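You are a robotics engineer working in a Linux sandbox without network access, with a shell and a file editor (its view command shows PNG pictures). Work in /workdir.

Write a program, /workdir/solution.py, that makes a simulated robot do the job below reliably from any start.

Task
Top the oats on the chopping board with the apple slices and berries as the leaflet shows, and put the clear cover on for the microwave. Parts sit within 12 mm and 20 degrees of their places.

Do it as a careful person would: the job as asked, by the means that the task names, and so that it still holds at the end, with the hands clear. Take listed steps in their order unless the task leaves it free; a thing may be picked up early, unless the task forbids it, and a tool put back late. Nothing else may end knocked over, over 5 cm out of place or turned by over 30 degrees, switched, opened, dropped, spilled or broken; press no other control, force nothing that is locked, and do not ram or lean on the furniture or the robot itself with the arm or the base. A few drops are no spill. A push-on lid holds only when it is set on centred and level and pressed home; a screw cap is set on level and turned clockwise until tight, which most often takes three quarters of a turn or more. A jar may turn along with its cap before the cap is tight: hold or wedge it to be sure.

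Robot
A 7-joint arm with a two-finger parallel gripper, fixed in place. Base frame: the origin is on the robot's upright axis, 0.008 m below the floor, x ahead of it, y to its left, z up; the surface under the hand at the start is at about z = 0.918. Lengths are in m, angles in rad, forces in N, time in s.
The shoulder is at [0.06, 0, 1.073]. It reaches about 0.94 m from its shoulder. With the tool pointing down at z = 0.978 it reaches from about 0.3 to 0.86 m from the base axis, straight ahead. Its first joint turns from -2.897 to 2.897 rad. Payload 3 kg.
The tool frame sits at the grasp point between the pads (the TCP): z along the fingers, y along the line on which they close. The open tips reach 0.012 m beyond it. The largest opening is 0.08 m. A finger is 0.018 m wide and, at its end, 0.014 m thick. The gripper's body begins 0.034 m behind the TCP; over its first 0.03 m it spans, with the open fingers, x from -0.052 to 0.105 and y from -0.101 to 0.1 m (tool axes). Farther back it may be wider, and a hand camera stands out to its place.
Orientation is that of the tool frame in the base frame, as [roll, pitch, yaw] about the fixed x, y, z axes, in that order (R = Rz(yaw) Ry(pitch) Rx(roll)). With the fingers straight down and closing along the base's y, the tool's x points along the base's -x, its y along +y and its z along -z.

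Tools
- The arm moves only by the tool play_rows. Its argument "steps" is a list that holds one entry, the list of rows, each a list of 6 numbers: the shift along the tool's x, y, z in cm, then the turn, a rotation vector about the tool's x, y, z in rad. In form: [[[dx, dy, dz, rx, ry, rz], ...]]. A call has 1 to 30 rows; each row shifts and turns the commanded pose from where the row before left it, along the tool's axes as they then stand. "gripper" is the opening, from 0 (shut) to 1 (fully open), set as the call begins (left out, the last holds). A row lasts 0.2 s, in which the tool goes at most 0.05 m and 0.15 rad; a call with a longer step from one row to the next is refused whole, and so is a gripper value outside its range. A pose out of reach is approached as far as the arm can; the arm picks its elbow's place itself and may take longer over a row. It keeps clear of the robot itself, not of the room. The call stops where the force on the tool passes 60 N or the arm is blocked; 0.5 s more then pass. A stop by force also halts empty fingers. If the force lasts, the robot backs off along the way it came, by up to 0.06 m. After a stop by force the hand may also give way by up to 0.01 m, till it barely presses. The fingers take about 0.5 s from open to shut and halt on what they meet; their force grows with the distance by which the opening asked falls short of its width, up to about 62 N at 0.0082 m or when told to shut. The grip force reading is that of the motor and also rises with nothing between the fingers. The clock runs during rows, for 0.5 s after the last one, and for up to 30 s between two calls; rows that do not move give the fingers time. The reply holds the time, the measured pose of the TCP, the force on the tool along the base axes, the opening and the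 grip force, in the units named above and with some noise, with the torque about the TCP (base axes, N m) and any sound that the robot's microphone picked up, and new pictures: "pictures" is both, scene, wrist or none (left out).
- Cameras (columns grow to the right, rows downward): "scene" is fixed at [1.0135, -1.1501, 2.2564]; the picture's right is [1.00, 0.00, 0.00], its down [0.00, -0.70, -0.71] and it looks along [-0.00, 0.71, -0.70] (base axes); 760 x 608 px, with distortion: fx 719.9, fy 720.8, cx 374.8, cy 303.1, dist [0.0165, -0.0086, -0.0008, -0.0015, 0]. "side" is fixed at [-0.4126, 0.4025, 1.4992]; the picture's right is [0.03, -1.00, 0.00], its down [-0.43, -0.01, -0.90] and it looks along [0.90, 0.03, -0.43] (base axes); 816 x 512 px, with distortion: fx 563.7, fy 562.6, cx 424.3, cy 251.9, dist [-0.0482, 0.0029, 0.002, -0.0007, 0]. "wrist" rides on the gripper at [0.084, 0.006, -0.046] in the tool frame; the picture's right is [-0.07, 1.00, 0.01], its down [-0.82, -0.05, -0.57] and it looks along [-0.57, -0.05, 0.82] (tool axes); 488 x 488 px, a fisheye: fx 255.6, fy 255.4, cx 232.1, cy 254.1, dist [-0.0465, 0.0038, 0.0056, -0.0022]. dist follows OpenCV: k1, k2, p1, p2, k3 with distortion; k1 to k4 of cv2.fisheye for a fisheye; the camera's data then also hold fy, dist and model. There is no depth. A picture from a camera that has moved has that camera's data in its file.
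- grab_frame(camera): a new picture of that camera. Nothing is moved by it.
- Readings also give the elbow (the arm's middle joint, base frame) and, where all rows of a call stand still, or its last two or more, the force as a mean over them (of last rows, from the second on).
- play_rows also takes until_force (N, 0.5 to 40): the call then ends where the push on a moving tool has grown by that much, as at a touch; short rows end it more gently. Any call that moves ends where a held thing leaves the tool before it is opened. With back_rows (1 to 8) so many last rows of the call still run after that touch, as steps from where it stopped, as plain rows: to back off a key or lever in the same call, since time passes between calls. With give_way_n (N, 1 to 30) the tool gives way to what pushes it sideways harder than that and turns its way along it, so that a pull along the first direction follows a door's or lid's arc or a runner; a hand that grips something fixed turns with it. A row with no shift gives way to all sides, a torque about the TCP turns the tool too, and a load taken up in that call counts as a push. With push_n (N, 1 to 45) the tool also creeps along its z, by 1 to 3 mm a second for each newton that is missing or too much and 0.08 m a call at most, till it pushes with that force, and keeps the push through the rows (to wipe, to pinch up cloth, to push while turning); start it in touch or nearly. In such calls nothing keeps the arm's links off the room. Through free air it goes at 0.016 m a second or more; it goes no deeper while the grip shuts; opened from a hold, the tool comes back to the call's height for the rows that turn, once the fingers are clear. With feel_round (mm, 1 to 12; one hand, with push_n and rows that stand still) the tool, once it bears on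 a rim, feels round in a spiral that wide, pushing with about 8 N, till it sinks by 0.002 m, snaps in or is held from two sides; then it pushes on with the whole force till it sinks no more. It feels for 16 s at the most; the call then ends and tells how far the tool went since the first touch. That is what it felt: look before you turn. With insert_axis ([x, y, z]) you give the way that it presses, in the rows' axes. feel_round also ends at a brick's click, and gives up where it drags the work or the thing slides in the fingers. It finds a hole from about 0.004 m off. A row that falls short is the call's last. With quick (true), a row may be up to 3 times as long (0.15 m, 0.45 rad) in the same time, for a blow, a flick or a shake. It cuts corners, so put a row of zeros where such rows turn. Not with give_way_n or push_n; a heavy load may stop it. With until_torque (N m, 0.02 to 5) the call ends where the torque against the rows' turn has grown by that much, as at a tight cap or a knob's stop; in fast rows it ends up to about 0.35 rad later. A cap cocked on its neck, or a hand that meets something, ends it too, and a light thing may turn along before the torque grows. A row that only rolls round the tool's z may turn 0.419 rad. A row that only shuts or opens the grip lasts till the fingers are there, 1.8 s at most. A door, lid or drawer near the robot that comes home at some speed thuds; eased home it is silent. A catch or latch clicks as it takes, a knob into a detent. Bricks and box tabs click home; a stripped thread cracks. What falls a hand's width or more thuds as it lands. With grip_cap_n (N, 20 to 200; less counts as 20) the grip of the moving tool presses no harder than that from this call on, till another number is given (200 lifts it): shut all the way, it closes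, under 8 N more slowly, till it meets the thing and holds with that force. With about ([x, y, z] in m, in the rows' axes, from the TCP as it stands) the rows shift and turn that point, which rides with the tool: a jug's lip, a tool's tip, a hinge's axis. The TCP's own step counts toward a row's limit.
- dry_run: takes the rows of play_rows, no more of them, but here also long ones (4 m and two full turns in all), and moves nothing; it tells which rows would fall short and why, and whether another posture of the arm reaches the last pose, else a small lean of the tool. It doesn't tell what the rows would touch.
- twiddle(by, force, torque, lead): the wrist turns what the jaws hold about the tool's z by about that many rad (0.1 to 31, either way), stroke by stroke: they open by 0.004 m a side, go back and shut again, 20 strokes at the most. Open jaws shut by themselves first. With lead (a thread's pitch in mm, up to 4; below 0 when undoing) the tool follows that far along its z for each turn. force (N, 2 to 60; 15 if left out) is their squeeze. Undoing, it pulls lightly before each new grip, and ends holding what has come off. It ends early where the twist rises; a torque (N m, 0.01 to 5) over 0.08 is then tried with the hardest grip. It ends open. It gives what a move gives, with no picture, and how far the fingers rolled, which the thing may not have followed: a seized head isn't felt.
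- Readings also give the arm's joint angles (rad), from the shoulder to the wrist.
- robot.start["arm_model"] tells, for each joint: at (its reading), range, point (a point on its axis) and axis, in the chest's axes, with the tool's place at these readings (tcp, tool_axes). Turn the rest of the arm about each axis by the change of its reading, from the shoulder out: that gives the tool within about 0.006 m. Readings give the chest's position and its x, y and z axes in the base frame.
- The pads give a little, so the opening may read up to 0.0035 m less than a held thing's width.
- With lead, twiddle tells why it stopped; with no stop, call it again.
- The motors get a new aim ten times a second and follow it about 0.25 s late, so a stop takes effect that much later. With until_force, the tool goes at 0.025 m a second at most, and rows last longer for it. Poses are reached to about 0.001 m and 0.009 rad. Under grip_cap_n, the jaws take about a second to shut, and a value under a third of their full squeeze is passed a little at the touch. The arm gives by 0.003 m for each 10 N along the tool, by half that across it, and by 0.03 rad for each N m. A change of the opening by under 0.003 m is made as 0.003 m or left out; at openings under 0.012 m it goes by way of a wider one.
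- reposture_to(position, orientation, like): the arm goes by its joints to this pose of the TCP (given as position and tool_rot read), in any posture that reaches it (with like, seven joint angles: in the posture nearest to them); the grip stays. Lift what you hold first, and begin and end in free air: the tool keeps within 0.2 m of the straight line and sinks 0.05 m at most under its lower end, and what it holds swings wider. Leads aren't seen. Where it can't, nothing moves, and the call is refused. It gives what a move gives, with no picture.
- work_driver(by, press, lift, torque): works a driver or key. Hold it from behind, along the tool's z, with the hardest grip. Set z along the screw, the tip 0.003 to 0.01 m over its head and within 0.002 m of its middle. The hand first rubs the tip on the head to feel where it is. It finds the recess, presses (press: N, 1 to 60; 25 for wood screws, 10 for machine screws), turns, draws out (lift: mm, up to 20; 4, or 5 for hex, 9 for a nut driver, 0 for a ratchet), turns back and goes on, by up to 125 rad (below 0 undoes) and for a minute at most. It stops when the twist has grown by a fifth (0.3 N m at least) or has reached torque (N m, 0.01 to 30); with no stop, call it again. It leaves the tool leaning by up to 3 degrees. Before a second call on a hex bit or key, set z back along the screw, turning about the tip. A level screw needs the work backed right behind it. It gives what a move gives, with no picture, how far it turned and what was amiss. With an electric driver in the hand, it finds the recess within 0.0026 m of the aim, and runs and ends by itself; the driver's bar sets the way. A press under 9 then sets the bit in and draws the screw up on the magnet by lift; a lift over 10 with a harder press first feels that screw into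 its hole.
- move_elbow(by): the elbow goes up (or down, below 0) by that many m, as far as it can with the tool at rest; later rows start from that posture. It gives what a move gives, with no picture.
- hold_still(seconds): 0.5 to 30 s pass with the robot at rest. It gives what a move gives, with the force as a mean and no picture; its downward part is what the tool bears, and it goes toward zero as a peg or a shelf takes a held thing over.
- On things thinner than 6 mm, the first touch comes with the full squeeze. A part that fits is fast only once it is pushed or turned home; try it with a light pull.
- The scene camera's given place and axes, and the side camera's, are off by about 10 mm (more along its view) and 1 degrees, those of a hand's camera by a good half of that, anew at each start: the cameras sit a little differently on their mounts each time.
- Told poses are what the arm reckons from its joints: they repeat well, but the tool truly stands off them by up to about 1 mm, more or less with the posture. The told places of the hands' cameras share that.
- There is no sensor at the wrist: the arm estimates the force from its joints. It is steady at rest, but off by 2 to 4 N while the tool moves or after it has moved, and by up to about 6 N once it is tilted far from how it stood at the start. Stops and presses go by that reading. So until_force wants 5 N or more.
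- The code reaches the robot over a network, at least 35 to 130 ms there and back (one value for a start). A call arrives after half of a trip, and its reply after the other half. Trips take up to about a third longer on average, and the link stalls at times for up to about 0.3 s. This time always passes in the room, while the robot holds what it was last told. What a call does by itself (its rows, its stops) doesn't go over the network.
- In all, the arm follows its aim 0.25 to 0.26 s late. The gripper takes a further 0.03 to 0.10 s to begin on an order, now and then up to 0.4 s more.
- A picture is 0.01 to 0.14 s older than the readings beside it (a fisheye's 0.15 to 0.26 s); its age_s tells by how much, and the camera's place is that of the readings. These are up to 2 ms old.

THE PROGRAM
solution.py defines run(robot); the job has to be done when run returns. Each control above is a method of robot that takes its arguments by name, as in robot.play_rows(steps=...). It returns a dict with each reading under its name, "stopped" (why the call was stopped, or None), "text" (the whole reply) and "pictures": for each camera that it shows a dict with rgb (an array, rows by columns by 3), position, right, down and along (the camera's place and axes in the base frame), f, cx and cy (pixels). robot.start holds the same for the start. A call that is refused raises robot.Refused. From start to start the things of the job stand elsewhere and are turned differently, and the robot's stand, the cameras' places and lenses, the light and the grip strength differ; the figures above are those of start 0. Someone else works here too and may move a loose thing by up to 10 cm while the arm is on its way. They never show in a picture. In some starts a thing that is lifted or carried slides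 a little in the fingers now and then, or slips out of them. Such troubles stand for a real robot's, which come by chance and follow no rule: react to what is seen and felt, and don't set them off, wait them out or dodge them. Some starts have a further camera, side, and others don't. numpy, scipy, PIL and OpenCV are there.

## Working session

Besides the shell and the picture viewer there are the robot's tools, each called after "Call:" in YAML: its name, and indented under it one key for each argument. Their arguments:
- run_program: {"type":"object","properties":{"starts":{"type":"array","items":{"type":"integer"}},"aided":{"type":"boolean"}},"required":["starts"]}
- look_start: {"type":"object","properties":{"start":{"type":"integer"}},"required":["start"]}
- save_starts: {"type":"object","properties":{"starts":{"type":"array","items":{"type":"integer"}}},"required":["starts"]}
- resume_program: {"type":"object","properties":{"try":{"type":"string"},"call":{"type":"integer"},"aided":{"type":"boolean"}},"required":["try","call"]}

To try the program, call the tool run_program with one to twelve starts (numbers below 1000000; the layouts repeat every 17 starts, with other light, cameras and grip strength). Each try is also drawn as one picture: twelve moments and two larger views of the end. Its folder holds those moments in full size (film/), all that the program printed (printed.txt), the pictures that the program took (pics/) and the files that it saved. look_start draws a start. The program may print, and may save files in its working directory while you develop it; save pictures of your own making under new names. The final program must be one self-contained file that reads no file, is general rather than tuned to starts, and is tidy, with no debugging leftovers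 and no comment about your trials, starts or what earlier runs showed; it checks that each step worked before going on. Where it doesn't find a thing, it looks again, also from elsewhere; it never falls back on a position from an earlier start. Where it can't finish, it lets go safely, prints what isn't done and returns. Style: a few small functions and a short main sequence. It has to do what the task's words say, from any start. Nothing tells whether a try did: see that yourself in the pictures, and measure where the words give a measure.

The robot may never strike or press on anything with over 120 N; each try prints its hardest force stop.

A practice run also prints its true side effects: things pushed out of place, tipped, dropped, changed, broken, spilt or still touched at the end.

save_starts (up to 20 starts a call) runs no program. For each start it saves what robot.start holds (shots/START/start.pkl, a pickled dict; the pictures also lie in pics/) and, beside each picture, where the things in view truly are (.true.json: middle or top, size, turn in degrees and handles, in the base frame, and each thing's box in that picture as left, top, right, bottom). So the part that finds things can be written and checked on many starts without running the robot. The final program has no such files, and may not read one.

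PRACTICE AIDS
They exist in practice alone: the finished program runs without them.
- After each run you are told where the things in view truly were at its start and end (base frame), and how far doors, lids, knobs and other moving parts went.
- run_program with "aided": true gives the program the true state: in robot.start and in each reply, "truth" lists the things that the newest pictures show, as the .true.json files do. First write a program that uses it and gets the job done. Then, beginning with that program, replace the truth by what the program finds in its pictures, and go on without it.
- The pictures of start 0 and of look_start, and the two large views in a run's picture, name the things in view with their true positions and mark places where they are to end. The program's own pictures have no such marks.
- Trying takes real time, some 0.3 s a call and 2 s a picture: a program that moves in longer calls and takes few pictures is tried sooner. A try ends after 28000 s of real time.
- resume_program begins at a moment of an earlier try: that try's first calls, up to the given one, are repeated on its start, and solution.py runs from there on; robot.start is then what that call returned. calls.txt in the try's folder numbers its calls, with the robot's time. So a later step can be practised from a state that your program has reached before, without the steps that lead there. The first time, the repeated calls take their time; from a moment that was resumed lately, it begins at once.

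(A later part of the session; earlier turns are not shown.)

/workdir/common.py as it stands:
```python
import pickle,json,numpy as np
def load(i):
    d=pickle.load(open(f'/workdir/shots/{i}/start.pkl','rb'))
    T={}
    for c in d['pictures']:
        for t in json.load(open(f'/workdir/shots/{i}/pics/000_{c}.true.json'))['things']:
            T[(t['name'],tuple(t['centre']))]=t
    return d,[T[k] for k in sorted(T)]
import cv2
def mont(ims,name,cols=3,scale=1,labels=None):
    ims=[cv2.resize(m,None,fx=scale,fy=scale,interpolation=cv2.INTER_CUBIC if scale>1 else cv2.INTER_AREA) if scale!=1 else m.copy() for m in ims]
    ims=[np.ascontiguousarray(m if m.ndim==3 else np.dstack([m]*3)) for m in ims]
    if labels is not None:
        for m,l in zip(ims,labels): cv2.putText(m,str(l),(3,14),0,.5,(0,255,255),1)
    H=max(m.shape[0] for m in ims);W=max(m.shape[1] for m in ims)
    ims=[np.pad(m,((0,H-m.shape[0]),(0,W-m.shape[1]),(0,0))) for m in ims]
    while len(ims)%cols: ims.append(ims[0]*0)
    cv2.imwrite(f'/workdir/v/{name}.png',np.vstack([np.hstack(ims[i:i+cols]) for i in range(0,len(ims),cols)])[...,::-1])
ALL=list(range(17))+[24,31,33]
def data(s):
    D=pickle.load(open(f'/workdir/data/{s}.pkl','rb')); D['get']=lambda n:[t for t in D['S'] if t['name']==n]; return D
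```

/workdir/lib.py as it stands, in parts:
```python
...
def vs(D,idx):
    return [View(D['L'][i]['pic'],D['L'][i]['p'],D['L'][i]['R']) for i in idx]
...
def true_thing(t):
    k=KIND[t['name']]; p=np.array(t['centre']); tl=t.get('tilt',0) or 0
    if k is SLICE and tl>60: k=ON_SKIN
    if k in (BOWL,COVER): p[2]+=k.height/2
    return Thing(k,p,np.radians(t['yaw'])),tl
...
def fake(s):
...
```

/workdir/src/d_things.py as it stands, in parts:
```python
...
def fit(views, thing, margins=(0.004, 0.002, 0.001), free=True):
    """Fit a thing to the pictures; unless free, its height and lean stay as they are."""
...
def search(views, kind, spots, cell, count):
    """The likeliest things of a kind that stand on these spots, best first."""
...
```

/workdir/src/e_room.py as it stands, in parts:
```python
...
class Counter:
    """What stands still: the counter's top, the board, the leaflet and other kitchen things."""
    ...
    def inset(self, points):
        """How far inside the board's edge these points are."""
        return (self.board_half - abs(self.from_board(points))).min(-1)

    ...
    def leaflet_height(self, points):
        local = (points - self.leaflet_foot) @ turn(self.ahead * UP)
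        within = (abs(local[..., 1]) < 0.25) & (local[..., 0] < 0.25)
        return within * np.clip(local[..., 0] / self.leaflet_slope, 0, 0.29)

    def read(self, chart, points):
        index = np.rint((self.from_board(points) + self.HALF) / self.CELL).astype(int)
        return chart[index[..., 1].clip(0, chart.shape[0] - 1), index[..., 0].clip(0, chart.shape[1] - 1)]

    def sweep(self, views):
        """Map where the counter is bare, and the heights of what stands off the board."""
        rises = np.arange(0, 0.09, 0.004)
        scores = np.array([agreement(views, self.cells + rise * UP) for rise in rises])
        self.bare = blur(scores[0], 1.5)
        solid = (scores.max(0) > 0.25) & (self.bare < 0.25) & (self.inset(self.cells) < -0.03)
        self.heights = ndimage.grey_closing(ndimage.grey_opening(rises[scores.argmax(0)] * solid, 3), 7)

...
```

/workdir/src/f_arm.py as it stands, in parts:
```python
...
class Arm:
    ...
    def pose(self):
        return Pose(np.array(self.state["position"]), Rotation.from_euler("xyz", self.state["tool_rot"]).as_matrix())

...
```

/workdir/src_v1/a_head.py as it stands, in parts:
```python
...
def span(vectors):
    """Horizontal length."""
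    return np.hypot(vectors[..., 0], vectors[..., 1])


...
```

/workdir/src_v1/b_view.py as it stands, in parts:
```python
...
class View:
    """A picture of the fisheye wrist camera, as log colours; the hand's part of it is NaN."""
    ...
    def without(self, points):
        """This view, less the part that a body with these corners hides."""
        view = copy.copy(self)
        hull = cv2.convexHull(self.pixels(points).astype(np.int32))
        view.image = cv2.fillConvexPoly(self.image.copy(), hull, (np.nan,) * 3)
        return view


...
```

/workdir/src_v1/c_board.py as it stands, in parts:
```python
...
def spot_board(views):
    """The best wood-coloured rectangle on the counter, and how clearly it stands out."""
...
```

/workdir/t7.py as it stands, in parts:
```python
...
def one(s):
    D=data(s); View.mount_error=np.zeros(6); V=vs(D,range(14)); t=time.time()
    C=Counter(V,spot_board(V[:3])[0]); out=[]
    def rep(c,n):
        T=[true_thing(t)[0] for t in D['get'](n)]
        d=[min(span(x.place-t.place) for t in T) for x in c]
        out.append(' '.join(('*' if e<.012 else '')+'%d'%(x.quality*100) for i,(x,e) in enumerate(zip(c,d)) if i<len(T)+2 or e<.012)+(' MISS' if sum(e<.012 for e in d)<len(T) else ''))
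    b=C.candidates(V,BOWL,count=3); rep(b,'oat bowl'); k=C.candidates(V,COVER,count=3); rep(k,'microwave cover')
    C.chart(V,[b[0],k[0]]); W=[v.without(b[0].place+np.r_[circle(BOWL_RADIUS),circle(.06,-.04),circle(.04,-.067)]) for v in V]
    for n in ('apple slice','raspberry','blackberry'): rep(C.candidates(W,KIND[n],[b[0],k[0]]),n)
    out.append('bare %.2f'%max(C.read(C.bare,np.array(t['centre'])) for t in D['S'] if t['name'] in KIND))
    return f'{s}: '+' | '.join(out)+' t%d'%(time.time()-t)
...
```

Call:
run_program:
  starts: [7]
  aided: true

```text
start 7: the program ran to its end; ended at 805 s after 751 calls; force stops 0; side effects: none; picture: runs/017_start7/film.png
truly, at the start (base frame, m): oat bowl middle [0.548, 0.356, 0.954], turned -33.0 degrees; apple slice middle [0.688, 0.332, 0.928], turned -17.0 degrees; blackberry middle [0.697, 0.148, 0.917], turned -123.0 degrees; apple slice middle [0.819, 0.303, 0.915], turned -41.0 degrees; blackberry middle [0.799, 0.248, 0.917], turned -121.0 degrees; apple slice middle [0.658, 0.411, 0.928], turned 126.0 degrees; blackberry middle [0.611, 0.232, 0.931], turned 142.0 degrees; raspberry middle [0.622, 0.269, 0.93], turned 117.0 degrees; microwave cover middle [0.431, 0.503, 0.953], turned -20.0 degrees
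truly, at the end (base frame, m): oat bowl middle [0.526, 0.371, 0.954], turned -25.0 degrees; apple slice middle [0.688, 0.333, 0.928], turned -17.0 degrees; blackberry middle [0.697, 0.149, 0.917], turned -130.0 degrees; apple slice middle [0.851, 0.246, 0.915], turned -39.0 degrees; blackberry middle [0.799, 0.249, 0.917], turned -124.0 degrees; apple slice middle [0.658, 0.411, 0.928], turned 126.0 degrees; blackberry middle [0.612, 0.235, 0.931], turned 131.0 degrees; raspberry middle [0.622, 0.272, 0.93], turned 119.0 degrees; microwave cover middle [0.431, 0.503, 0.953], turned -20.0 degrees; chopping board middle [0.546, 0.382, 0.913], turned -46.0 degrees; spoon middle [0.815, 0.444, 0.914], turned -97.0 degrees; small plastic cup middle [0.887, 0.196, 0.924], turned -157.0 degrees; quarter-cup measure middle [0.939, 0.273, 0.917], turned -9.0 degrees; breakfast bowl middle [0.947, 0.442, 0.939], turned -104.0 degrees; blue-rimmed ramekin middle [0.891, 0.031, 0.937], turned -172.0 degrees; leaflet middle [0.616, 0.683, 1.031], turned -41.0 degrees
```

```bash
cd /workdir && python3 -c "
import pickle
O=pickle.load(open('runs/017_start7/out.pkl','rb'))
last=None
for o in O:
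    if o[0]!=last: print(); print(o[0],o[1]); last=o[0]
    print(f'{o[3][1]}>{o[4][1]}@{o[4][2]}'+'!'*o[4][3],end=' ')
"; grep -v "^  m.* \(apple\|bowl\)" runs/015_start14/log.txt | cut -c1-260 | head -30
```

```text
slice 200
20.7>17.7@0.1 21.8>18.7@0.0 20.7>17.7@0.1 21.8>18.7@0.1 20.7>17.7@0.0 20.7>17.7@0.1 21.8>18.7@0.0 20.7>17.7@0.0 20.7>17.7@0.0 20.7>17.7@0.1 21.8>18.7@0.0 20.7>17.7@0.1 20.7>17.7@0.1 21.8>18.7@0.0 20.7>17.7@0.1 20.7>17.7@0.1 20.7>17.7@0.1 20.7>17.7@0.0 20.7>17.7@0.0 20.7>17.7@0.1 21.8>18.7@0.1 20.7>17.7@0.0 20.7>17.7@0.1 21.8>18.7@0.1 21.8>18.7@0.0 21.8>18.7@0.0 20.7>17.7@0.1 20.7>17.7@0.1 20.7>17.7@0.1 21.8>18.7@0.0 20.7>17.7@0.1 20.7>17.7@0.0 21.8>18.7@0.0 21.8>18.7@0.1 21.8>18.7@0.1 21.8>18.7@0.0 20.7>17.7@0.0 20.7>17.7@0.1 20.7>17.7@0.1 20.7>17.7@0.0 21.8>18.7@0.0 21.8>18.7@0.1 20.7>17.7@0.1 20.7>17.7@0.1 21.8>18.7@0.0 20.7>17.7@0.0 20.7>17.7@0.1 21.8>18.7@0.1 20.7>17.7@0.1 21.8>18.7@0.1 21.8>18.7@0.0 21.8>18.7@0.1 20.7>17.7@0.0 21.8>18.7@0.1 20.7>17.7@0.1 20.7>17.7@0.1 21.8>18.7@0.0 21.8>18.7@0.1 21.8>18.7@0.1 20.7>17.7@0.2 20.7>17.7@0.1 20.7>17.7@0.1 21.8>18.7@0.1 21.8>18.7@0.1 21.8>18.7@0.1 20.7>17.7@0.1 20.7>17.7@0.0 21.8>18.7@0.1 21.8>18.7@0.1 21.8>18.7@0.0 20.7>17.7@0.1 20.7>17.7@0.1 21.8>18.7@0.0 20.7>17.7@0.1 20.7>17.7@0.1 20.7>17.7@0.1 21.8>18.7@0.0 21.8>18.7@0.1 21.8>18.7@0.0 21.8>18.7@0.0 
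blackberry0 200
24.5>21.8@0.2 23.8>20.7@1.1 23.8>21.1@1.3 24.1>21.4@1.4 24.1>21.4@0.9 23.5>20.7@1.7 24.8>21.8@0.7 23.8>21.1@1.5 24.1>21.1@0.8 24.1>21.4@1.6 24.5>21.8@0.7 23.8>20.7@1.1 23.8>21.1@1.3 24.1>21.4@0.8 24.1>21.4@1.0 24.5>21.8@0.8 23.5>20.7@2.0 23.8>21.1@1.3 24.1>21.4@0.8 24.5>21.4@0.7 24.5>21.8@0.8 23.8>20.7@0.9 23.8>21.1@2.2 24.1>21.4@1.7 24.5>21.4@0.8 23.5>20.7@1.9 23.8>21.1@1.6 24.1>21.4@0.2 24.1>21.4@0.6 23.5>20.7@0.8 23.5>20.7@1.3 23.8>21.1@0.8 24.1>21.1@0.6 24.1>21.4@1.1 24.5>21.4@0.9 23.5>20.7@1.5 23.8>20.7@0.6 23.8>21.1@0.7 24.1>21.1@0.8 24.1>21.4@0.8 
blackberry1 200
24.1>21.4@0.9 24.5>21.8@1.3 24.8>21.8@0.2 23.8>21.1@1.9 24.1>21.1@1.5 24.1>21.4@0.6 23.5>20.7@1.2 23.5>20.7@2.2 23.8>21.1@0.2 24.1>21.4@0.5 24.1>21.4@0.7 24.5>21.8@0.5 24.5>21.8@0.0 24.5>21.8@0.0 24.5>21.8@0.2 24.5>21.8@0.0 24.5>21.8@0.0 24.5>21.8@0.1 24.5>21.8@0.1 23.5>20.7@1.5 24.1>21.1@0.8 24.1>21.4@0.8 24.1>21.4@1.2 23.5>20.7@1.7 23.8>21.1@1.6 24.1>21.1@0.8 24.1>21.4@1.0 24.1>21.4@0.6 24.5>21.4@0.0 23.5>20.7@2.4 24.8>21.8@0.0 23.8>21.1@1.0 24.1>21.1@1.0 24.1>21.4@0.7 24.1>21.4@0.4 24.5>21.4@0.3 23.5>20.7@1.2 23.8>20.7@1.1 23.8>21.1@1.0 24.1>21.1@1.3 
blackberry2 200
24.1>21.4@0.4 24.1>21.4@0.8 24.5>21.8@1.0 24.5>21.8@0.5 23.8>20.7@1.1 23.8>21.1@1.3 24.1>21.4@0.6 24.1>21.4@0.3 23.5>20.7@1.4 24.8>21.8@0.5 24.8>21.8@0.4 23.8>21.1@0.7 24.1>21.1@0.9 24.1>21.4@0.9 24.1>21.4@0.6 24.5>21.4@1.1 23.5>20.7@1.2 23.8>20.7@1.7 24.8>22.1@0.2 24.1>21.1@0.9 24.1>21.1@1.0 24.1>21.4@1.2 24.1>21.4@0.6 24.5>21.4@0.1 23.5>20.7@1.4 23.8>20.7@1.0 24.8>21.8@0.1 23.8>21.1@0.7 24.1>21.1@1.0 24.1>21.1@0.1 24.1>21.4@0.6 24.1>21.4@0.8 24.5>21.4@0.0 24.5>21.4@0.2 23.5>20.4@1.1 24.5>21.4@0.0 23.5>20.7@0.6 23.5>20.7@0.8 23.8>20.7@0.3 23.8>20.7@0.8 
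raspberry3 200
22.8>20.1@2.3 23.1>20.4@1.7 23.5>20.7@1.0 22.8>20.1@2.6 23.1>20.4@1.4 23.5>20.7@0.7 23.5>20.7@0.7 22.8>20.1@1.9 23.1>20.4@1.4 23.5>20.4@0.9 22.4>19.7@0.3 23.5>20.7@0.1 23.5>20.7@0.1 23.5>20.7@0.0 23.5>20.7@0.0 23.5>20.7@0.0 22.4>19.7@0.0 22.4>19.7@0.1 23.5>20.7@0.0 23.5>20.7@0.0 22.4>19.7@0.1 23.5>20.7@0.1 22.4>19.7@0.0 23.5>20.7@0.1 22.4>19.7@0.1 23.5>20.7@0.0 22.4>19.7@0.1 22.4>19.7@0.0 22.4>19.7@0.1 22.4>19.7@0.0 22.4>19.7@0.0 23.5>20.7@0.0 23.5>20.7@0.0 23.5>20.7@0.1 23.5>20.7@0.0 23.5>20.7@0.1 23.5>20.7@0.1 23.5>20.7@0.0 23.5>20.7@0.0 22.4>19.7@0.1 
SURVEY 34 0.9 50 
   bowl [0.4743 0.4396 0.981 ] y0 l0 q0.89 
   cover [0.3209 0.5786 0.98  ] y0 l0 q0.82 
   raspb [0.4344 0.6368 0.9105] y0 l0 q0.87 
   apple [0.6297 0.4779 0.908 ] y322 l0 q0.98 
   apple [0.4849 0.2579 0.908 ] y34 l0 q0.97 
   apple(skin) [0.2816 0.4212 0.908 ] y125 l0 q0.97 
   black [0.6639 0.3397 0.911 ] y0 l0 q0.92 
   black [0.565  0.5611 0.911 ] y0 l0 q0.80 
   black [0.4706 0.6147 0.911 ] y0 l0 q0.69

PLAN 35 t 70.5 bowl [0.5478 0.4396 0.983 ] h-90 p-0 r-11 w48 wd0.004 sl0.018 c2.20 -> [0.5004 0.4503 0.983 ] h-90 p-0 r-11 w44
  g22.0>22.3@0.0
  glance18 True bowl [0.4753 0.4385 0.981 ] y0 l0 q0.77 err[ 1.3 -1.5  0.5] tilt0 grip 0.0223 0.0
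  down [-0.3 -0.1 -0.2] [0.8, -1.5, 3.1]  g0.0>4.0@30.9  g22.0>22.0@0.1
PLAN 63 t 118.5 apple slice None

PLAN 64 t 118.5 apple slice [0.6307 0.4779 0.915 ] h-129 p-0 r0 w11 wd0.046 sl0.013 c0.01 -> [0.6062 0.4319 0.93  ] h-135 p-0 r-0 w7
  g59.0>59.0@0.0
  glance25 True apple [0.6292 0.4782 0.908 ] y323 l0 q0.99 err[-0.8 -0.8 -0. ] tilt0 grip 0.059 0.0
  down [-0.3 -0.3 -0.6] [1.0, 0.8, 0.9]  g0.0>44.6@17.6  down [ 0.2 -0.6  0. ] [-0.1, 0.2, 0.1]  g53.0>53.6@0.0
PLAN 93 t 160.5 apple slice [0.6063 0.4321 0.929 ] h-45 p-0 r0 w97 wd0.018 sl0.013 c0.01 -> [0.4552 0.4793 0.983 ] h50 p-0 r0 w180
  g31.0>31.7@0.1
  glance32 True apple [0.6073 0.4316 0.922 ] y316 l0 q0.94 err[ 1.3 -1.4  1. ] tilt0 grip 0.0317 0.1
  down [-0.8  0.4  0.5] [-0.8, -1.6, 0.6]  g0.0>17.6@18.4
  glance33 True bowl [0.4306 0.4502 0.981 ] y0 l0 q0.54 err[1.6 2.2 0.5] tilt0 grip 0.0176 18.1
  down [0.4 0.3 0.6] [0.4, -1.0, 1.2]  g25.0>24.5@0.1
PLAN 128 t 203.9 apple slice [0.4858 0.2595 0.915 ] h-147 p-0 r-0 w2 wd0.018 sl0.013 c0.10 -> [0.389  0.4547 0.983 ] h-10 p-0 r0 w116
  g31.0>30.6@0.1
```

```bash
cd /workdir && cat > lg.py <<'EOF'
"""compact view of a log: hides lines that are as expected"""
import sys,re,glob
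d=glob.glob(f'runs/{sys.argv[1]}_start{sys.argv[2]}')[0]
for l in open(d+'/log.txt').read().split('\n'):
    if not l.strip(): continue
    m=re.search(r'q(\S+) err\[(.*?)\]',l)
    if m and 'Look' not in l and 'False' not in l and max(abs(float(x)) for x in m[2].split())<3 and float(m[1])>(.3 if 'glance' in l else .62): continue
    if re.fullmatch(r'(  g\S+)+',l) : continue
    if re.match(r'   \w',l) and ' 0.9[78]' and re.search(r' 0\.9[789]\d* *\]',l) and 'bowl' not in l and 'cover' not in l: continue
    l=re.sub(r'down \[\s*-?0\.\d*\s+-?0\.\d*\s+-?0\.\d*\s*\] \[.*?\]','dn',l)
    l=re.sub(r'; the commanded pose[^\[]*',' ',l).replace('stopped in ','').replace(' r-0','').replace(' r0','').replace(' p-0','').replace(' y0 l0','')
    l=re.sub(r'(\d\.\d{3})\d',r'\1',l); l=re.sub(r' +',' ',l)
    print(l[:260],end='' if l.startswith('PLAN') and 'None' not in l else '\n')
EOF
python3 lg.py 015 6 | head -60; echo ======; python3 lg.py 015 11 | head -60
```

```text
SURVEY 34 0.909 47 
 bowl [0.489 0.419 0.990] q0.83 
 cover [0.360 0.538 0.989] q0.74 
 raspb [0.749 0.324 0.920] q0.84 
 apple [0.685 0.425 0.917] y295 l0 q0.95 
 apple [0.532 0.527 0.931] y294 l0 q0.95 
 apple [0.609 0.262 0.931] y77 l0 q0.86 
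 black [0.541 0.188 0.920] q0.96 
 black [0.379 0.363 0.920] q0.96 
 black [0.336 0.400 0.920] q0.93
PLAN 35 t 66.9 bowl [0.562 0.419 0.992] h-90 r-11 w50 wd0.004 sl0.018 c2.20 -> [0.592 0.371 0.992] h-90 r-11 w55 dn g0.0>5.0@39.1 g22.0>22.1@0.0
PLAN 60 t 114.8 apple slice [0.609 0.258 0.939] h-102 p-17 w53 wd0.018 sl0.013 c0.72 -> [0.546 0.396 0.993] h-133 p-17 w8 dn g0.0>17.6@18.5
 glance26 False bowl [0.515 0.373 0.990] q0.06 err[-85.4 8.3 1.1] tilt0 grip 0.017 18.4
 m29 bowl [0.514 0.394 1.030] y0 l8 q0.17 err[-81.8 27.7 41. ] tilt0 dn g25.0>24.6@0.0Looking again: the bowl is not where it was seen.
SURVEY 112 0.909 47 
 bowl [0.600 0.364 0.990] q0.78 
 cover [0.360 0.539 0.989] q0.87 
 raspb [0.749 0.324 0.920] q0.87 
 apple [0.685 0.426 0.917] y297 l0 q0.98 
 apple [0.610 0.261 0.931] y77 l0 q0.96 
 apple [0.532 0.527 0.931] y294 l0 q0.94 
 black [0.379 0.363 0.920] q0.97 
 black [0.541 0.188 0.920] q0.95 
 black [0.336 0.400 0.920] q0.94
PLAN 113 t 200.8 bowl [0.527 0.364 0.992] h-90 r11 w52 wd0.004 sl0.018 c2.20 -> [0.478 0.340 0.992] h-90 r11 w51 dn g0.0>4.4@38.7 g22.0>22.5@0.0
PLAN 137 t 246.7 apple slice None
PLAN 138 t 246.7 apple slice [0.532 0.527 0.945] h-157 p9 w-25 wd0.046 sl0.013 c0.49 -> [0.522 0.491 0.946] h135 p9 w-92 dn g0.0>44.1@17.9 dn g53.0>52.9@0.2
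PLAN 165 t 288.1 apple slice [0.524 0.494 0.939] h-136 p17 w-2 wd0.018 sl0.013 c0.63 -> [0.577 0.37 0.993] h47 p17 w191 down [-0.3 0.1 -1.2] [0.2, 1.0, -0.2] g0.0>17.6@18.1
 glance59 True bowl [0.550 0.340 0.990] q0.52 err[-0.9 -3.5 1.1] tilt0 grip 0.017 18.4
 dn g25.0>24.8@0.1
PLAN 197 t 334.7 apple slice None
PLAN 198 t 334.7 apple slice [0.685 0.426 0.925] h45 p9 w190 wd0.044 sl0.013 c0.56 -> [0.522 0.491 0.940] h63 p9 w197 dn g0.0>42.0@18.0 dn g51.0>51.0@0.1
PLAN 228 t 372.9 apple slice [0.523 0.490 0.938] h134 w-93 wd0.018 sl0.013 c0.08 -> [0.511 0.351 0.992] h-13 w129 dn g0.0>17.6@17.0
 dn g25.0>24.6@0.1
PLAN 258 t 423.6 apple slice None
PLAN 259 t 423.6 apple slice [0.610 0.262 0.941] h150 p43 w-56 wd0.044 sl0.013 c0.76 -> [0.522 0.491 0.942] h-18 p43 w115 dn g0.0>42.0@18.2 dn g51.0>51.0@0.1
PLAN 291 t 475.1 apple slice [0.523 0.492 0.943] h-89 p17 w44 wd0.018 sl0.013 c0.30 -> [0.562 0.303 0.997] h-73 p17 w76 dn g0.0>17.6@18.0
 glance89 True bowl [0.551 0.340 0.990] q0.64 err[ 0.6 -3.2 1.1] tilt0 grip 0.017 17.9
 dn g25.0>24.6@0.0
PLAN 324 t 516.2 raspberry [0.746 0.327 0.924] h-45 w110 wd0.021 sl0.013 c0.36 -> [0.556 0.346 0.992] h-141 w4 dn g27.5>27.5@0.1 g23.5>23.5@0.0 g20.5>19.1@2.9
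 dn g24.0>23.9@0.1
PLAN 360 t 566.7 blackberry [0.540 0.188 0.924] h-105 w54 wd0.022 sl0.013 c0.00 -> [0.538 0.384 0.992] h-73 w68 dn g28.5>27.9@0.0 g24.5>23.9@0.1 STOP 370 row 1: the held thing left the tool [0.540, 0.188, 0.924] [1.1, 1.8, 0.9] 0.021 3.5
 dn g25.0>25.0@0.0
PLAN 398 t 613.4 blackberry [0.335 0.399 0.924] h-135 w-10 wd0.022 sl0.013 c0.01 -> [0.520 0.310 0.992] h-133 w13 dn g28.5>29.0@0.1 g24.5>25.0@0.1 g22.0>21.8@0.1 g27.5>27.9@0.0 g23.5>23.9@0.0 g20.9>21.2@1.5
 dn g25.0>25.2@0.1
PLAN 439 t 664.1 blackberry [0.376 0.361 0.924] h-135 w-4 wd0.022 sl0.013 c0.24 -> [0.590 0.333 0.992] h167 w-45 dn g28.5>28.1@0.0 g24.5>24.1@0.0 g21.1>21.4@1.0
 dn g25.0>24.6@0.0
PLAN 472 t 706.4 cover [0.360 0.540 0.984] h-75 w44 wd0.028 sl0.02 c0.00 -> [0.551 0.342 1.042] h-105 w40 dn g0.0>25.0@18.9
 glance129 True bowl [0.55 0.340 0.990] q0.53 err[-1. -3.1 1.1] tilt0 grip 0.025 18.7
 dn g35.0>34.9@0.0
 m132 cover [0.551 0.342 1.046] y0 l5 q0.96 err[-0.4 -3.5 -0.6] tilt0The oats are topped and covered.
======
SURVEY 34 0.918 46 
 bowl [0.556 0.439 0.999] q0.85 
 cover [0.445 0.582 0.998] q0.82 
 raspb [0.705 0.271 0.942] q0.77 
 apple [0.757 0.442 0.940] y136 l0 q0.97 
 apple [0.631 0.542 0.940] y-5 l0 q0.97 
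 apple [0.43 0.419 0.940] y332 l0 q0.91 
 black [0.589 0.283 0.943] q0.95 
 black [0.709 0.400 0.943] q0.94 
 black [0.481 0.317 0.929] q0.89
PLAN 35 t 67.9 bowl [0.482 0.439 1.001] h-90 r11 w44 wd0.004 sl0.018 c2.20 -> [0.470 0.423 1.001] h-90 r11 w44 dn g0.0>4.3@28.2 g22.0>22.2@0.0
PLAN 59 t 118.7 apple slice None
PLAN 60 t 118.7 apple slice [0.757 0.442 0.949] h-134 p-17 w13 wd0.046 sl0.013 c0.15 -> [0.779 0.351 0.950] h180 p-17 w-26 dn g0.0>44.9@18.0 dn g53.0>52.6@0.0
PLAN 88 t 169.9 apple slice [0.779 0.351 0.949] h-91 p-17 w63 wd0.018 sl0.013 c0.23 -> [0.570 0.456 1.003] h-134 p-17 w4 dn g0.0>17.9@18.6
 dn g25.0>25.0@0.2
 m39 apple [0.417 0.444 0.935] y322 l22 q0.20 err[ -2.1 -40. -4.8] tilt0Looking again: the apple slice is not where it was seen.
SURVEY 145 0.918 46 
 bowl [0.541 0.427 0.999] q0.81 
 cover [0.444 0.582 0.998] q0.83 
 raspb [0.705 0.271 0.942] q0.82 
 apple [0.419 0.484 0.940] y331 l0 q0.97 
 apple [0.631 0.542 0.940] y-5 l0 q0.96 
 black [0.71 0.399 0.943] q0.97 
 black [0.589 0.282 0.943] q0.97 
 black [0.481 0.318 0.929] q0.88
PLAN 146 t 265.7 bowl [0.467 0.427 1.001] h-90 r11 w44 wd0.004 sl0.018 c2.20 -> [0.493 0.360 1.001] h-90 r11 w50 dn g0.0>4.3@28.2 g22.0>22.2@0.1
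PLAN 170 t 314.0 apple slice None
PLAN 171 t 314.0 apple slice [0.419 0.485 0.948] h-119 p9 w8 wd0.046 sl0.013 c0.27 -> [0.772 0.344 0.949] h-0 p9 w154 dn g0.0>44.5@18.1 dn g53.0>52.6@0.0
PLAN 200 t 357.6 apple slice [0.772 0.344 0.949] h-89 p-17 w65 wd0.018 sl0.013 c0.17 -> [0.526 0.369 1.003] h-14 p-17 w127 dn g0.0>17.9@17.1
 dn g25.0>25.0@0.0
 m75 apple [0.560 0.480 0.982] y138 l28 q0.12 err[-70.2 -60.2 42.8] tilt0Looking again: the apple slice is not where it was seen.
SURVEY 257 0.918 46 
 bowl [0.566 0.359 0.999] q0.79 
 cover [0.443 0.582 0.998] q0.83 
 raspb [0.705 0.271 0.942] q0.82 
 apple [0.631 0.542 0.940] y-5 l0 q0.95 
 black [0.587 0.285 0.943] q0.99 
 black [0.709 0.400 0.943] q0.94 
 black [0.482 0.318 0.929] q0.87
PLAN 258 t 450.6 bowl [0.495 0.340 1.001] h-75 r11 w67 wd0.004 sl0.018 c2.20 -> [0.440 0.414 1.001] h-75 r11 w58 dn g0.0>5.1@27.8 g22.0>21.8@0.1
PLAN 282 t 498.2 apple slice None
PLAN 283 t 498.2 apple slice [0.631 0.542 0.949] h65 p17 w202 wd0.044 sl0.013 c0.97 -> [0.655 0.497 0.950] h27 p17 w167 down [-1. 0.8 0.2] [0.1, -1.1, 1.5] g0.0>42.5@17.9 dn g51.0>51.5@0.0
 m103 apple [0.578 0.364 1.006] y307 l23 q0.21 err[ 33.4 -86.9 13.7] tilt0Looking again: the apple slice is not where it was seen.
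SURVEY 339 0.918 46 
 bowl [0.512 0.426 0.999] q0.78 
 cover [0.443 0.582 0.998] q0.81 
 raspb [0.704 0.271 0.942] q0.81 
 apple [0.231 0.615 0.926] y169 l0 q0.52 
 black [0.589 0.283 0.943] q0.97 
 black [0.709 0.401 0.943] q0.96 
 black [0.482 0.317 0.929] q0.87
 m120 apple [0.219 0.628 0.920] y7 l22 q0.29 err[-254.7 189.8 -72.2] tilt0Looking again: the apple slice is not where it was seen.
SURVEY 380 0.918 46 
 bowl [0.512 0.426 0.999] q0.79 
 cover [0.444 0.581 0.998] q0.89 
 raspb [0.705 0.271 0.942] q0.81 
 apple [0.294 0.640 0.926] y114 l0 q0.60 
 black [0.589 0.283 0.943] q0.96 
 black [0.709 0.400 0.943] q0.95 
 black [0.481 0.317 0.929] q0.92
```

```bash
cd /workdir && python3 lg.py 015 16 | grep -v "^ \(rasp\|apple\|black\|cover\)" | head -60; python3 lg.py 015 5 | grep -v "^ \(rasp\|apple\|black\|cover\)" | grep -B2 -A3 Looking
```

```text
SURVEY 34 0.906 42 
 bowl [0.471 0.227 0.979] y0 l10 q0.65 
PLAN 35 t 62.6 bowl [0.408 0.190 0.969 ] h-60 p1 r21 w91 wd0.004 sl0.018 c0.94 -> [0.507 0.220 0.989] h-60 r11 w94 dn g0.0>5.2@65.8 g22.0>22.2@0.1
PLAN 54 t 99.2 bowl [0.606 0.190 0.973] h-135 r-12 w26 wd0.004 sl0.018 c2.07 -> [0.623 0.205 0.989] h-135 r-11 w25 dn g0.0>4.6@66.6 g22.0>21.6@0.1
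PLAN 73 t 127.7 bowl [0.628 0.274 0.973] h-60 p0 r-12 w94 wd0.004 sl0.018 c2.09 -> [0.635 0.293 0.989] h-60 r-11 w93 dn g0.0>0.0@50.2 g22.0>22.0@0.0Looking again: the bowl was not gripped.
SURVEY 112 0.906 42 
 bowl [0.538 0.141 0.973] q0.69 
PLAN 113 t 195.9 bowl [0.601 0.105 0.975] h-120 r-11 w49 wd0.004 sl0.018 c2.20 -> [0.635 0.220 0.989] h-120 r-11 w39 dn g0.0>5.6@65.9 g22.0>22.4@0.1
PLAN 132 t 228.6 bowl [0.617 0.188 0.974 ] h-135 p0 r-12 w26 wd0.004 sl0.018 c2.09 -> [0.623 0.205 0.989] h-135 r-11 w25 dn g0.0>5.2@65.7 g22.0>22.4@0.0
PLAN 151 t 255.9 bowl [0.600 0.304 0.973] h-30 p0 r-13 w121 wd0.004 sl0.018 c2.07 -> [0.608 0.320 0.989] h-30 p0 r-11 w120 dn g0.0>4.0@65.9 g22.0>22.0@0.4
PLAN 170 t 281.6 bowl [0.615 0.295 0.973] h-45 p0 r-13 w107 wd0.004 sl0.018 c2.06 -> [0.623 0.309 0.989] h-45 p0 r-11 w106 dn g0.0>4.0@65.7 g22.0>21.8@0.1
PLAN 189 t 307.2 bowl [0.583 0.318 0.972] h-15 p0 r-14 w134 wd0.004 sl0.018 c1.94 -> [0.590 0.328 0.989] h-15 r-11 w133 dn g0.0>5.2@65.6 g22.0>22.4@0.1
PLAN 208 t 332.4 bowl [0.639 0.249 0.974] h-90 p0 r-12 w67 wd0.004 sl0.018 c2.16 -> [0.644 0.257 0.989] h-90 r-11 w66 dn g0.0>5.6@65.4 g22.0>22.4@0.1
PLAN 227 t 358.2 bowl [0.634 0.210 0.973] h-120 p0 r-13 w40 wd0.004 sl0.018 c2.03 -> [0.635 0.220 0.989] h-120 r-11 w39 dn g0.0>4.0@66.5 g22.0>21.8@0.1
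PLAN 246 t 383.8 bowl [0.612 0.314 0.971] h-30 r-14 w120 wd0.004 sl0.018 c1.88 -> [0.608 0.320 0.989] h-30 r-11 w120 glance69 True bowl [0.578 0.253 0.972] y0 l3 q0.52 err[3.7 1.7 0.2] tilt0 grip 0.021 0.0
 dn g0.0>4.0@65.8 g22.0>22.0@0.2
 m72 bowl [0.562 0.221 1.002 ] y0 l36 q0.26 err[102.1 -12.6 -64.2] tilt20Looking again: the bowl is not where it was seen.
 m86 bowl [0.375 0.489 0.954] y0 l3 q0.35 err[-281. -10.6 -32.9] tilt0Looking again: the bowl is not where it was seen.
SURVEY 324 0.906 42 
 bowl [0.656 0.499 0.987] y0 l1 q0.83 
PLAN 325 t 519.3 bowl [0.675 0.428 0.989] h-165 p1 r-11 w-20 wd0.004 sl0.018 c2.27 -> [0.640 0.332 0.989] h-165 r-11 w-15 dn g0.0>4.0@65.7 g22.0>21.8@0.1
PLAN 353 t 577.1 apple slice [0.754 0.332 0.922] h-39 w116 wd0.046 sl0.013 c0.30 -> [0.577 0.242 0.938] h135 p66 w-70 dn g0.0>43.8@18.4 dn g53.0>52.8@0.1
PLAN 384 t 626.0 apple slice None
PLAN 384 t 626.0 apple slice None
Looking again: the hand cannot get at the apple slice.
SURVEY 414 0.906 42 
 bowl [0.621 0.400 0.987] q0.84 
PLAN 415 t 685.8 bowl [0.548 0.400 0.989] h-90 r11 w51 wd0.004 sl0.018 c2.20 -> [0.502 0.341 0.989] h-90 r11 w52 dn g0.0>4.8@66.1 g22.0>21.6@0.2
 m135 apple [0.163 0.694 0.914] y-8 l0 q0.35 err[-298. 326.3 -6.6] tilt21Looking again: the apple slice is not where it was seen.
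SURVEY 474 0.906 42 
 bowl [0.574 0.340 0.987] q0.80 
 m152 apple [0.204 0.664 0.914] y53 l14 q0.24 err[-256.6 296.2 -6.5] tilt21Looking again: the apple slice is not where it was seen.
SURVEY 515 0.906 42 
 bowl [0.575 0.340 0.987] q0.81 
 m169 apple(skin) [0.379 0.137 0.9 ] y13 l7 q0.50 err[-196.4 -105.9 -14. ] tilt0Looking again: the apple slice is not where it was seen.
SURVEY 556 0.906 42 
 bowl [0.574 0.340 0.987] q0.81 
 m186 apple [0.146 0.654 0.907] y10 l13 q0.29 err[-315. 286.3 -13.9] tilt21Looking again: the apple slice is not where it was seen.
Not in place: apple slice, apple slice, apple slice, raspberry, blackberry, blackberry, blackberry, cover.
PLAN 186 t 302.7 raspberry [0.672 0.145 0.946] h-105 w62 wd0.021 sl0.013 c0.21 -> [0.585 0.310 1.000] h-27 w123 dn g27.5>27.7@0.0 g23.5>23.8@0.0 g20.8>21.0@1.0
 dn g24.0>23.8@0.0
PLAN 216 t 352.0 blackberry [0.758 0.179 0.947] h-120 w46 wd0.022 sl0.013 c0.00 -> [0.583 0.350 1.001] h-79 w67 dn g28.5>28.8@0.0 g24.5>24.9@0.1 g21.9>21.8@0.1 g27.5>28.0@0.0 g23.5>23.8@0.1 g20.8>21.0@0.1 g26.5>26.9@0.1 g22.5>23.0@0.1 g20.0>19.9@0.0 g25.5>25.8@0.1 g21.5>21.8@0.2 g18.8>18.8@0.0 g35.0>35.0@0.0Looking again: the blackberry was not gripped.
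SURVEY 266 0.918 41 
 bowl [0.591 0.307 0.999] q0.78 
 m81 black [0.366 0.571 0.929] q0.18 err[-313.9 124.7 -14.8] tilt0Looking again: the blackberry is not where it was seen.
SURVEY 307 0.918 41 
 bowl [0.591 0.307 0.999] q0.77 
PLAN 314 t 513.1 blackberry [0.783 0.259 0.948] h-120 p-9 w40 wd0.022 sl0.013 c0.06 -> [0.582 0.350 1.002] h-79 p-9 w67 dn g28.5>28.8@0.0 g24.5>24.9@0.1 g21.9>21.8@0.1 g27.5>28.0@0.1 g23.5>23.8@0.1 g20.8>19.9@3.7
```

View /workdir/runs/015_start16/film.png

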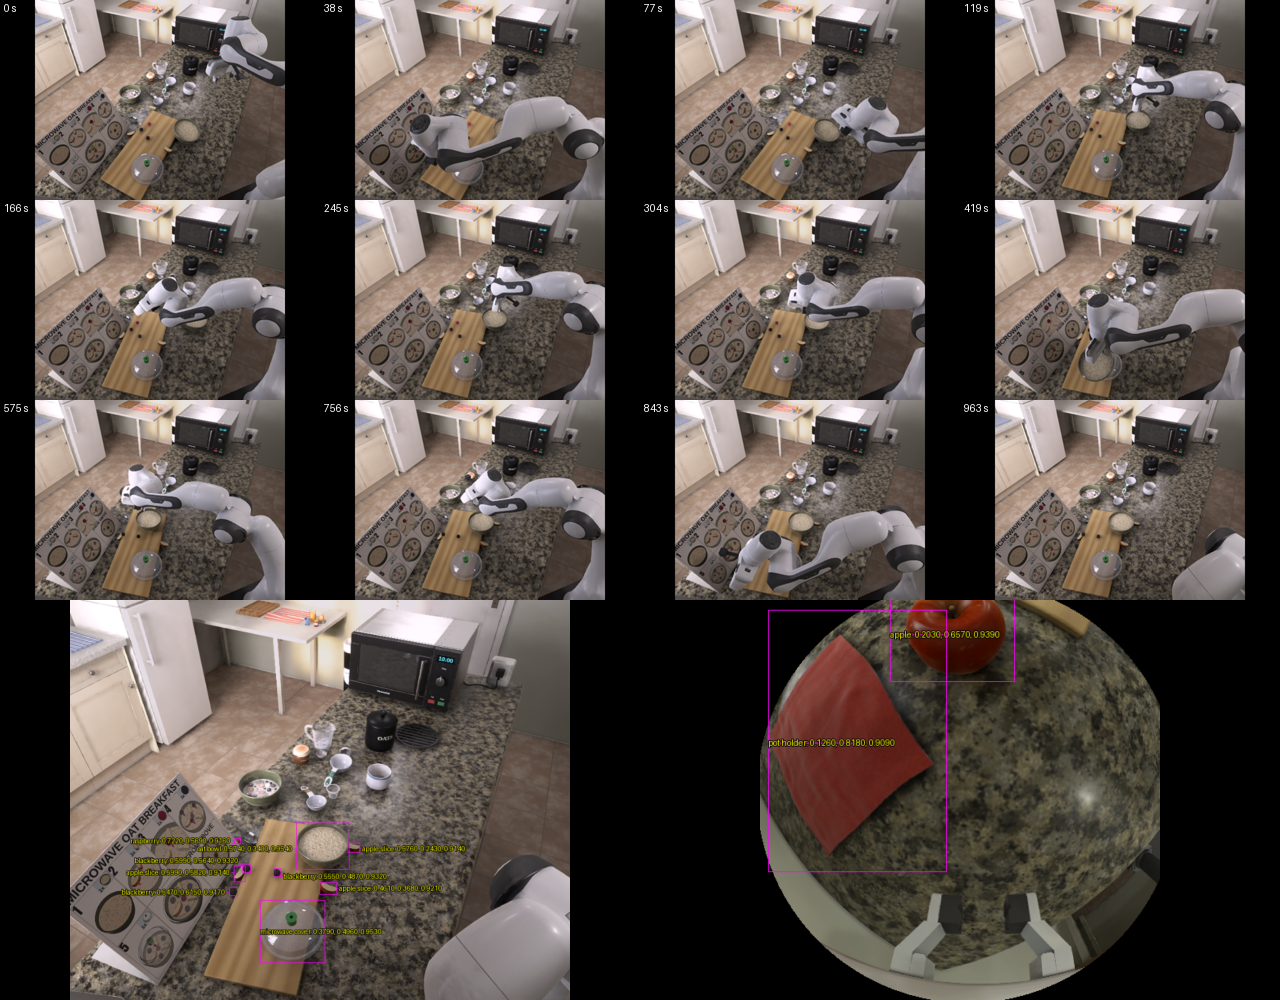

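```bash
cd /workdir
cat >> lib.py <<'EOF'
def runlog(run,s):
    D=pickle.load(open(glob.glob(f'/workdir/runs/{run}_start{s}/log.pkl')[0],'rb')); View.mount_error=D['fix']
    S=[];prev=False
    for i,l in enumerate(D['L']):
        on='survey_views' in l['tag']
        if on and not prev: S.append([])
        if on: S[-1].append(i)
        prev=on
    D['surveys']=S; return D
def truth_in(D,idx):
    T={}
    for i in idx:
        for t in D['L'][i]['truth'] or []: T[(t['name'],tuple(np.round(t['centre'],2)))]=t
    return list(T.values())
EOF
cat > t10.py <<'EOF'
from lib import *
for s,k in ((11,3),(11,4),(16,4),(5,1),(14,3)):
    D=runlog('015',s); V0=vs(D,range(D['surveys'][0][-1]+1)); View.mount_error=np.zeros(6); C=Counter(V0,spot_board(V0[:3])[0]); idx=D['surveys'][k]; V=vs(D,idx); C.sweep(V)
    T=truth_in(D,idx); B=true_thing([t for t in T if t['name']=='oat bowl'][0])[0]; V=[v.without(B.hull) for v in V]
    b=[t for t in T if t['name']=='chopping board'][0]
    print(s,k,'board',C.board,np.degrees(C.board_yaw),C.board_half*2,b['centre'],b['yaw'],b['size'])
    for t in T:
        if t['name'] in ('apple slice','blackberry'):
            th,tl=true_thing(t)
            if span(th.place-B.place)>.064: print('  ',t['name'],th.place,tl,'bare %.2f'%C.read(C.bare,th.place),'leaf',C.leaflet_height(th.place),'q %.2f'%fit(V,th,(.002,),False).quality)
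EOF
python3 t10.py; python3 - <<'EOF'
from lib import *
for s in (13,16,33,3):
    k,D=fake(s); t=D['get']('oat bowl')[0]; print(s,t,k.counter.inset(np.array(t['centre'])))
print([D['get']('chopping board')[0]['size'][2] for D in map(data,ALL)])
print(data(7)['get']('chopping board'))
EOF
```

```text
11 3 board [0.569 0.454 0.932] 136.4812626347151 [0.516 0.251] [0.568, 0.454, 0.925] -44.0 [0.516, 0.249, 0.015]
   apple slice [0.655 0.496 0.94 ] 0 bare 0.02 leaf 0.0 q 0.96
   blackberry [0.708 0.399 0.943] 0 bare 0.00 leaf 0.0 q 0.95
   blackberry [0.481 0.317 0.928] 129 bare -0.01 leaf 0.0 q 0.87
   blackberry [0.588 0.283 0.943] 0 bare 0.02 leaf 0.0 q 0.95
11 4 board [0.569 0.454 0.932] 136.4818331838681 [0.516 0.251] [0.568, 0.454, 0.925] -44.0 [0.516, 0.249, 0.015]
   apple slice [0.655 0.496 0.94 ] 0 bare 0.01 leaf 0.0 q 0.96
   blackberry [0.708 0.399 0.943] 0 bare 0.01 leaf 0.0 q 0.94
   blackberry [0.481 0.317 0.928] 129 bare 0.01 leaf 0.0 q 0.91
   blackberry [0.588 0.283 0.943] 0 bare 0.04 leaf 0.0 q 0.95
16 4 board [0.48  0.459 0.92 ] 131.99128687702964 [0.512 0.226] [0.505, 0.496, 0.913] -31.0 [0.513, 0.224, 0.015]
   apple slice [0.461 0.368 0.921] 21 bare 0.05 leaf 0.0 q 0.63
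   blackberry [0.599 0.564 0.932] 0 bare -0.01 leaf 0.0031008290941087493 q 0.96
   apple slice [0.599 0.582 0.914] 0 bare 0.03 leaf 0.023294157064415708 q 0.85
   blackberry [0.555 0.487 0.932] 0 bare -0.04 leaf 0.0 q 0.95
   apple slice [0.576 0.243 0.914] 0 bare 0.05 leaf 0.0 q 0.98
   blackberry [0.547 0.615 0.917] 0 bare -0.02 leaf 0.0 q 0.80
5 1 board [0.62  0.37  0.932] 130.40890827687366 [0.479 0.242] [0.619, 0.37, 0.925] -50.0 [0.479, 0.24, 0.015]
   blackberry [0.814 0.346 0.929] 0 bare -0.00 leaf 0.0 q 0.89
   blackberry [0.68  0.447 0.944] 0 bare 0.03 leaf 0.0 q 0.96
   blackberry [0.783 0.259 0.944] 0 bare 0.04 leaf 0.0 q 1.00
14 3 board [0.436 0.472 0.914] 140.44700070140672 [0.464 0.224] [0.436, 0.474, 0.907] -40.0 [0.465, 0.223, 0.013]
   blackberry [0.564 0.56  0.911] 129 bare 0.17 leaf 0.0 q 0.81
13 {'name': 'oat bowl', 'centre': [0.454, 0.306, 0.946], 'size': [0.15, 0.148, 0.067], 'yaw': 39.0, 'tilt': 14, 'foot_top_z': [0.895, 0.997]} -0.021358480618815512
16 {'name': 'oat bowl', 'centre': [0.476, 0.229, 0.946], 'size': [0.15, 0.148, 0.067], 'yaw': -153.0, 'tilt': 11, 'foot_top_z': [0.896, 0.996]} -0.0425390259808726
33 {'name': 'oat bowl', 'centre': [0.493, 0.244, 0.949], 'size': [0.15, 0.148, 0.067], 'yaw': -154.0, 'tilt': 16, 'foot_top_z': [0.891, 1.007]} -0.021363478629073923
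3 {'name': 'oat bowl', 'centre': [0.489, 0.322, 0.947], 'size': [0.15, 0.148, 0.067], 'yaw': -50.0, 'tilt': 0, 'foot_top_z': [0.913, 0.98]} 0.0068108684328643115
[0.015, 0.015, 0.013, 0.013, 0.014, 0.015, 0.013, 0.014, 0.015, 0.015, 0.013, 0.015, 0.014, 0.013, 0.013, 0.014, 0.015, 0.014, 0.013, 0.015]
[{'name': 'chopping board', 'centre': [0.546, 0.382, 0.913], 'size': [0.475, 0.235, 0.014], 'yaw': -46.0, 'tilt': 0, 'foot_top_z': [0.906, 0.92]}]
```

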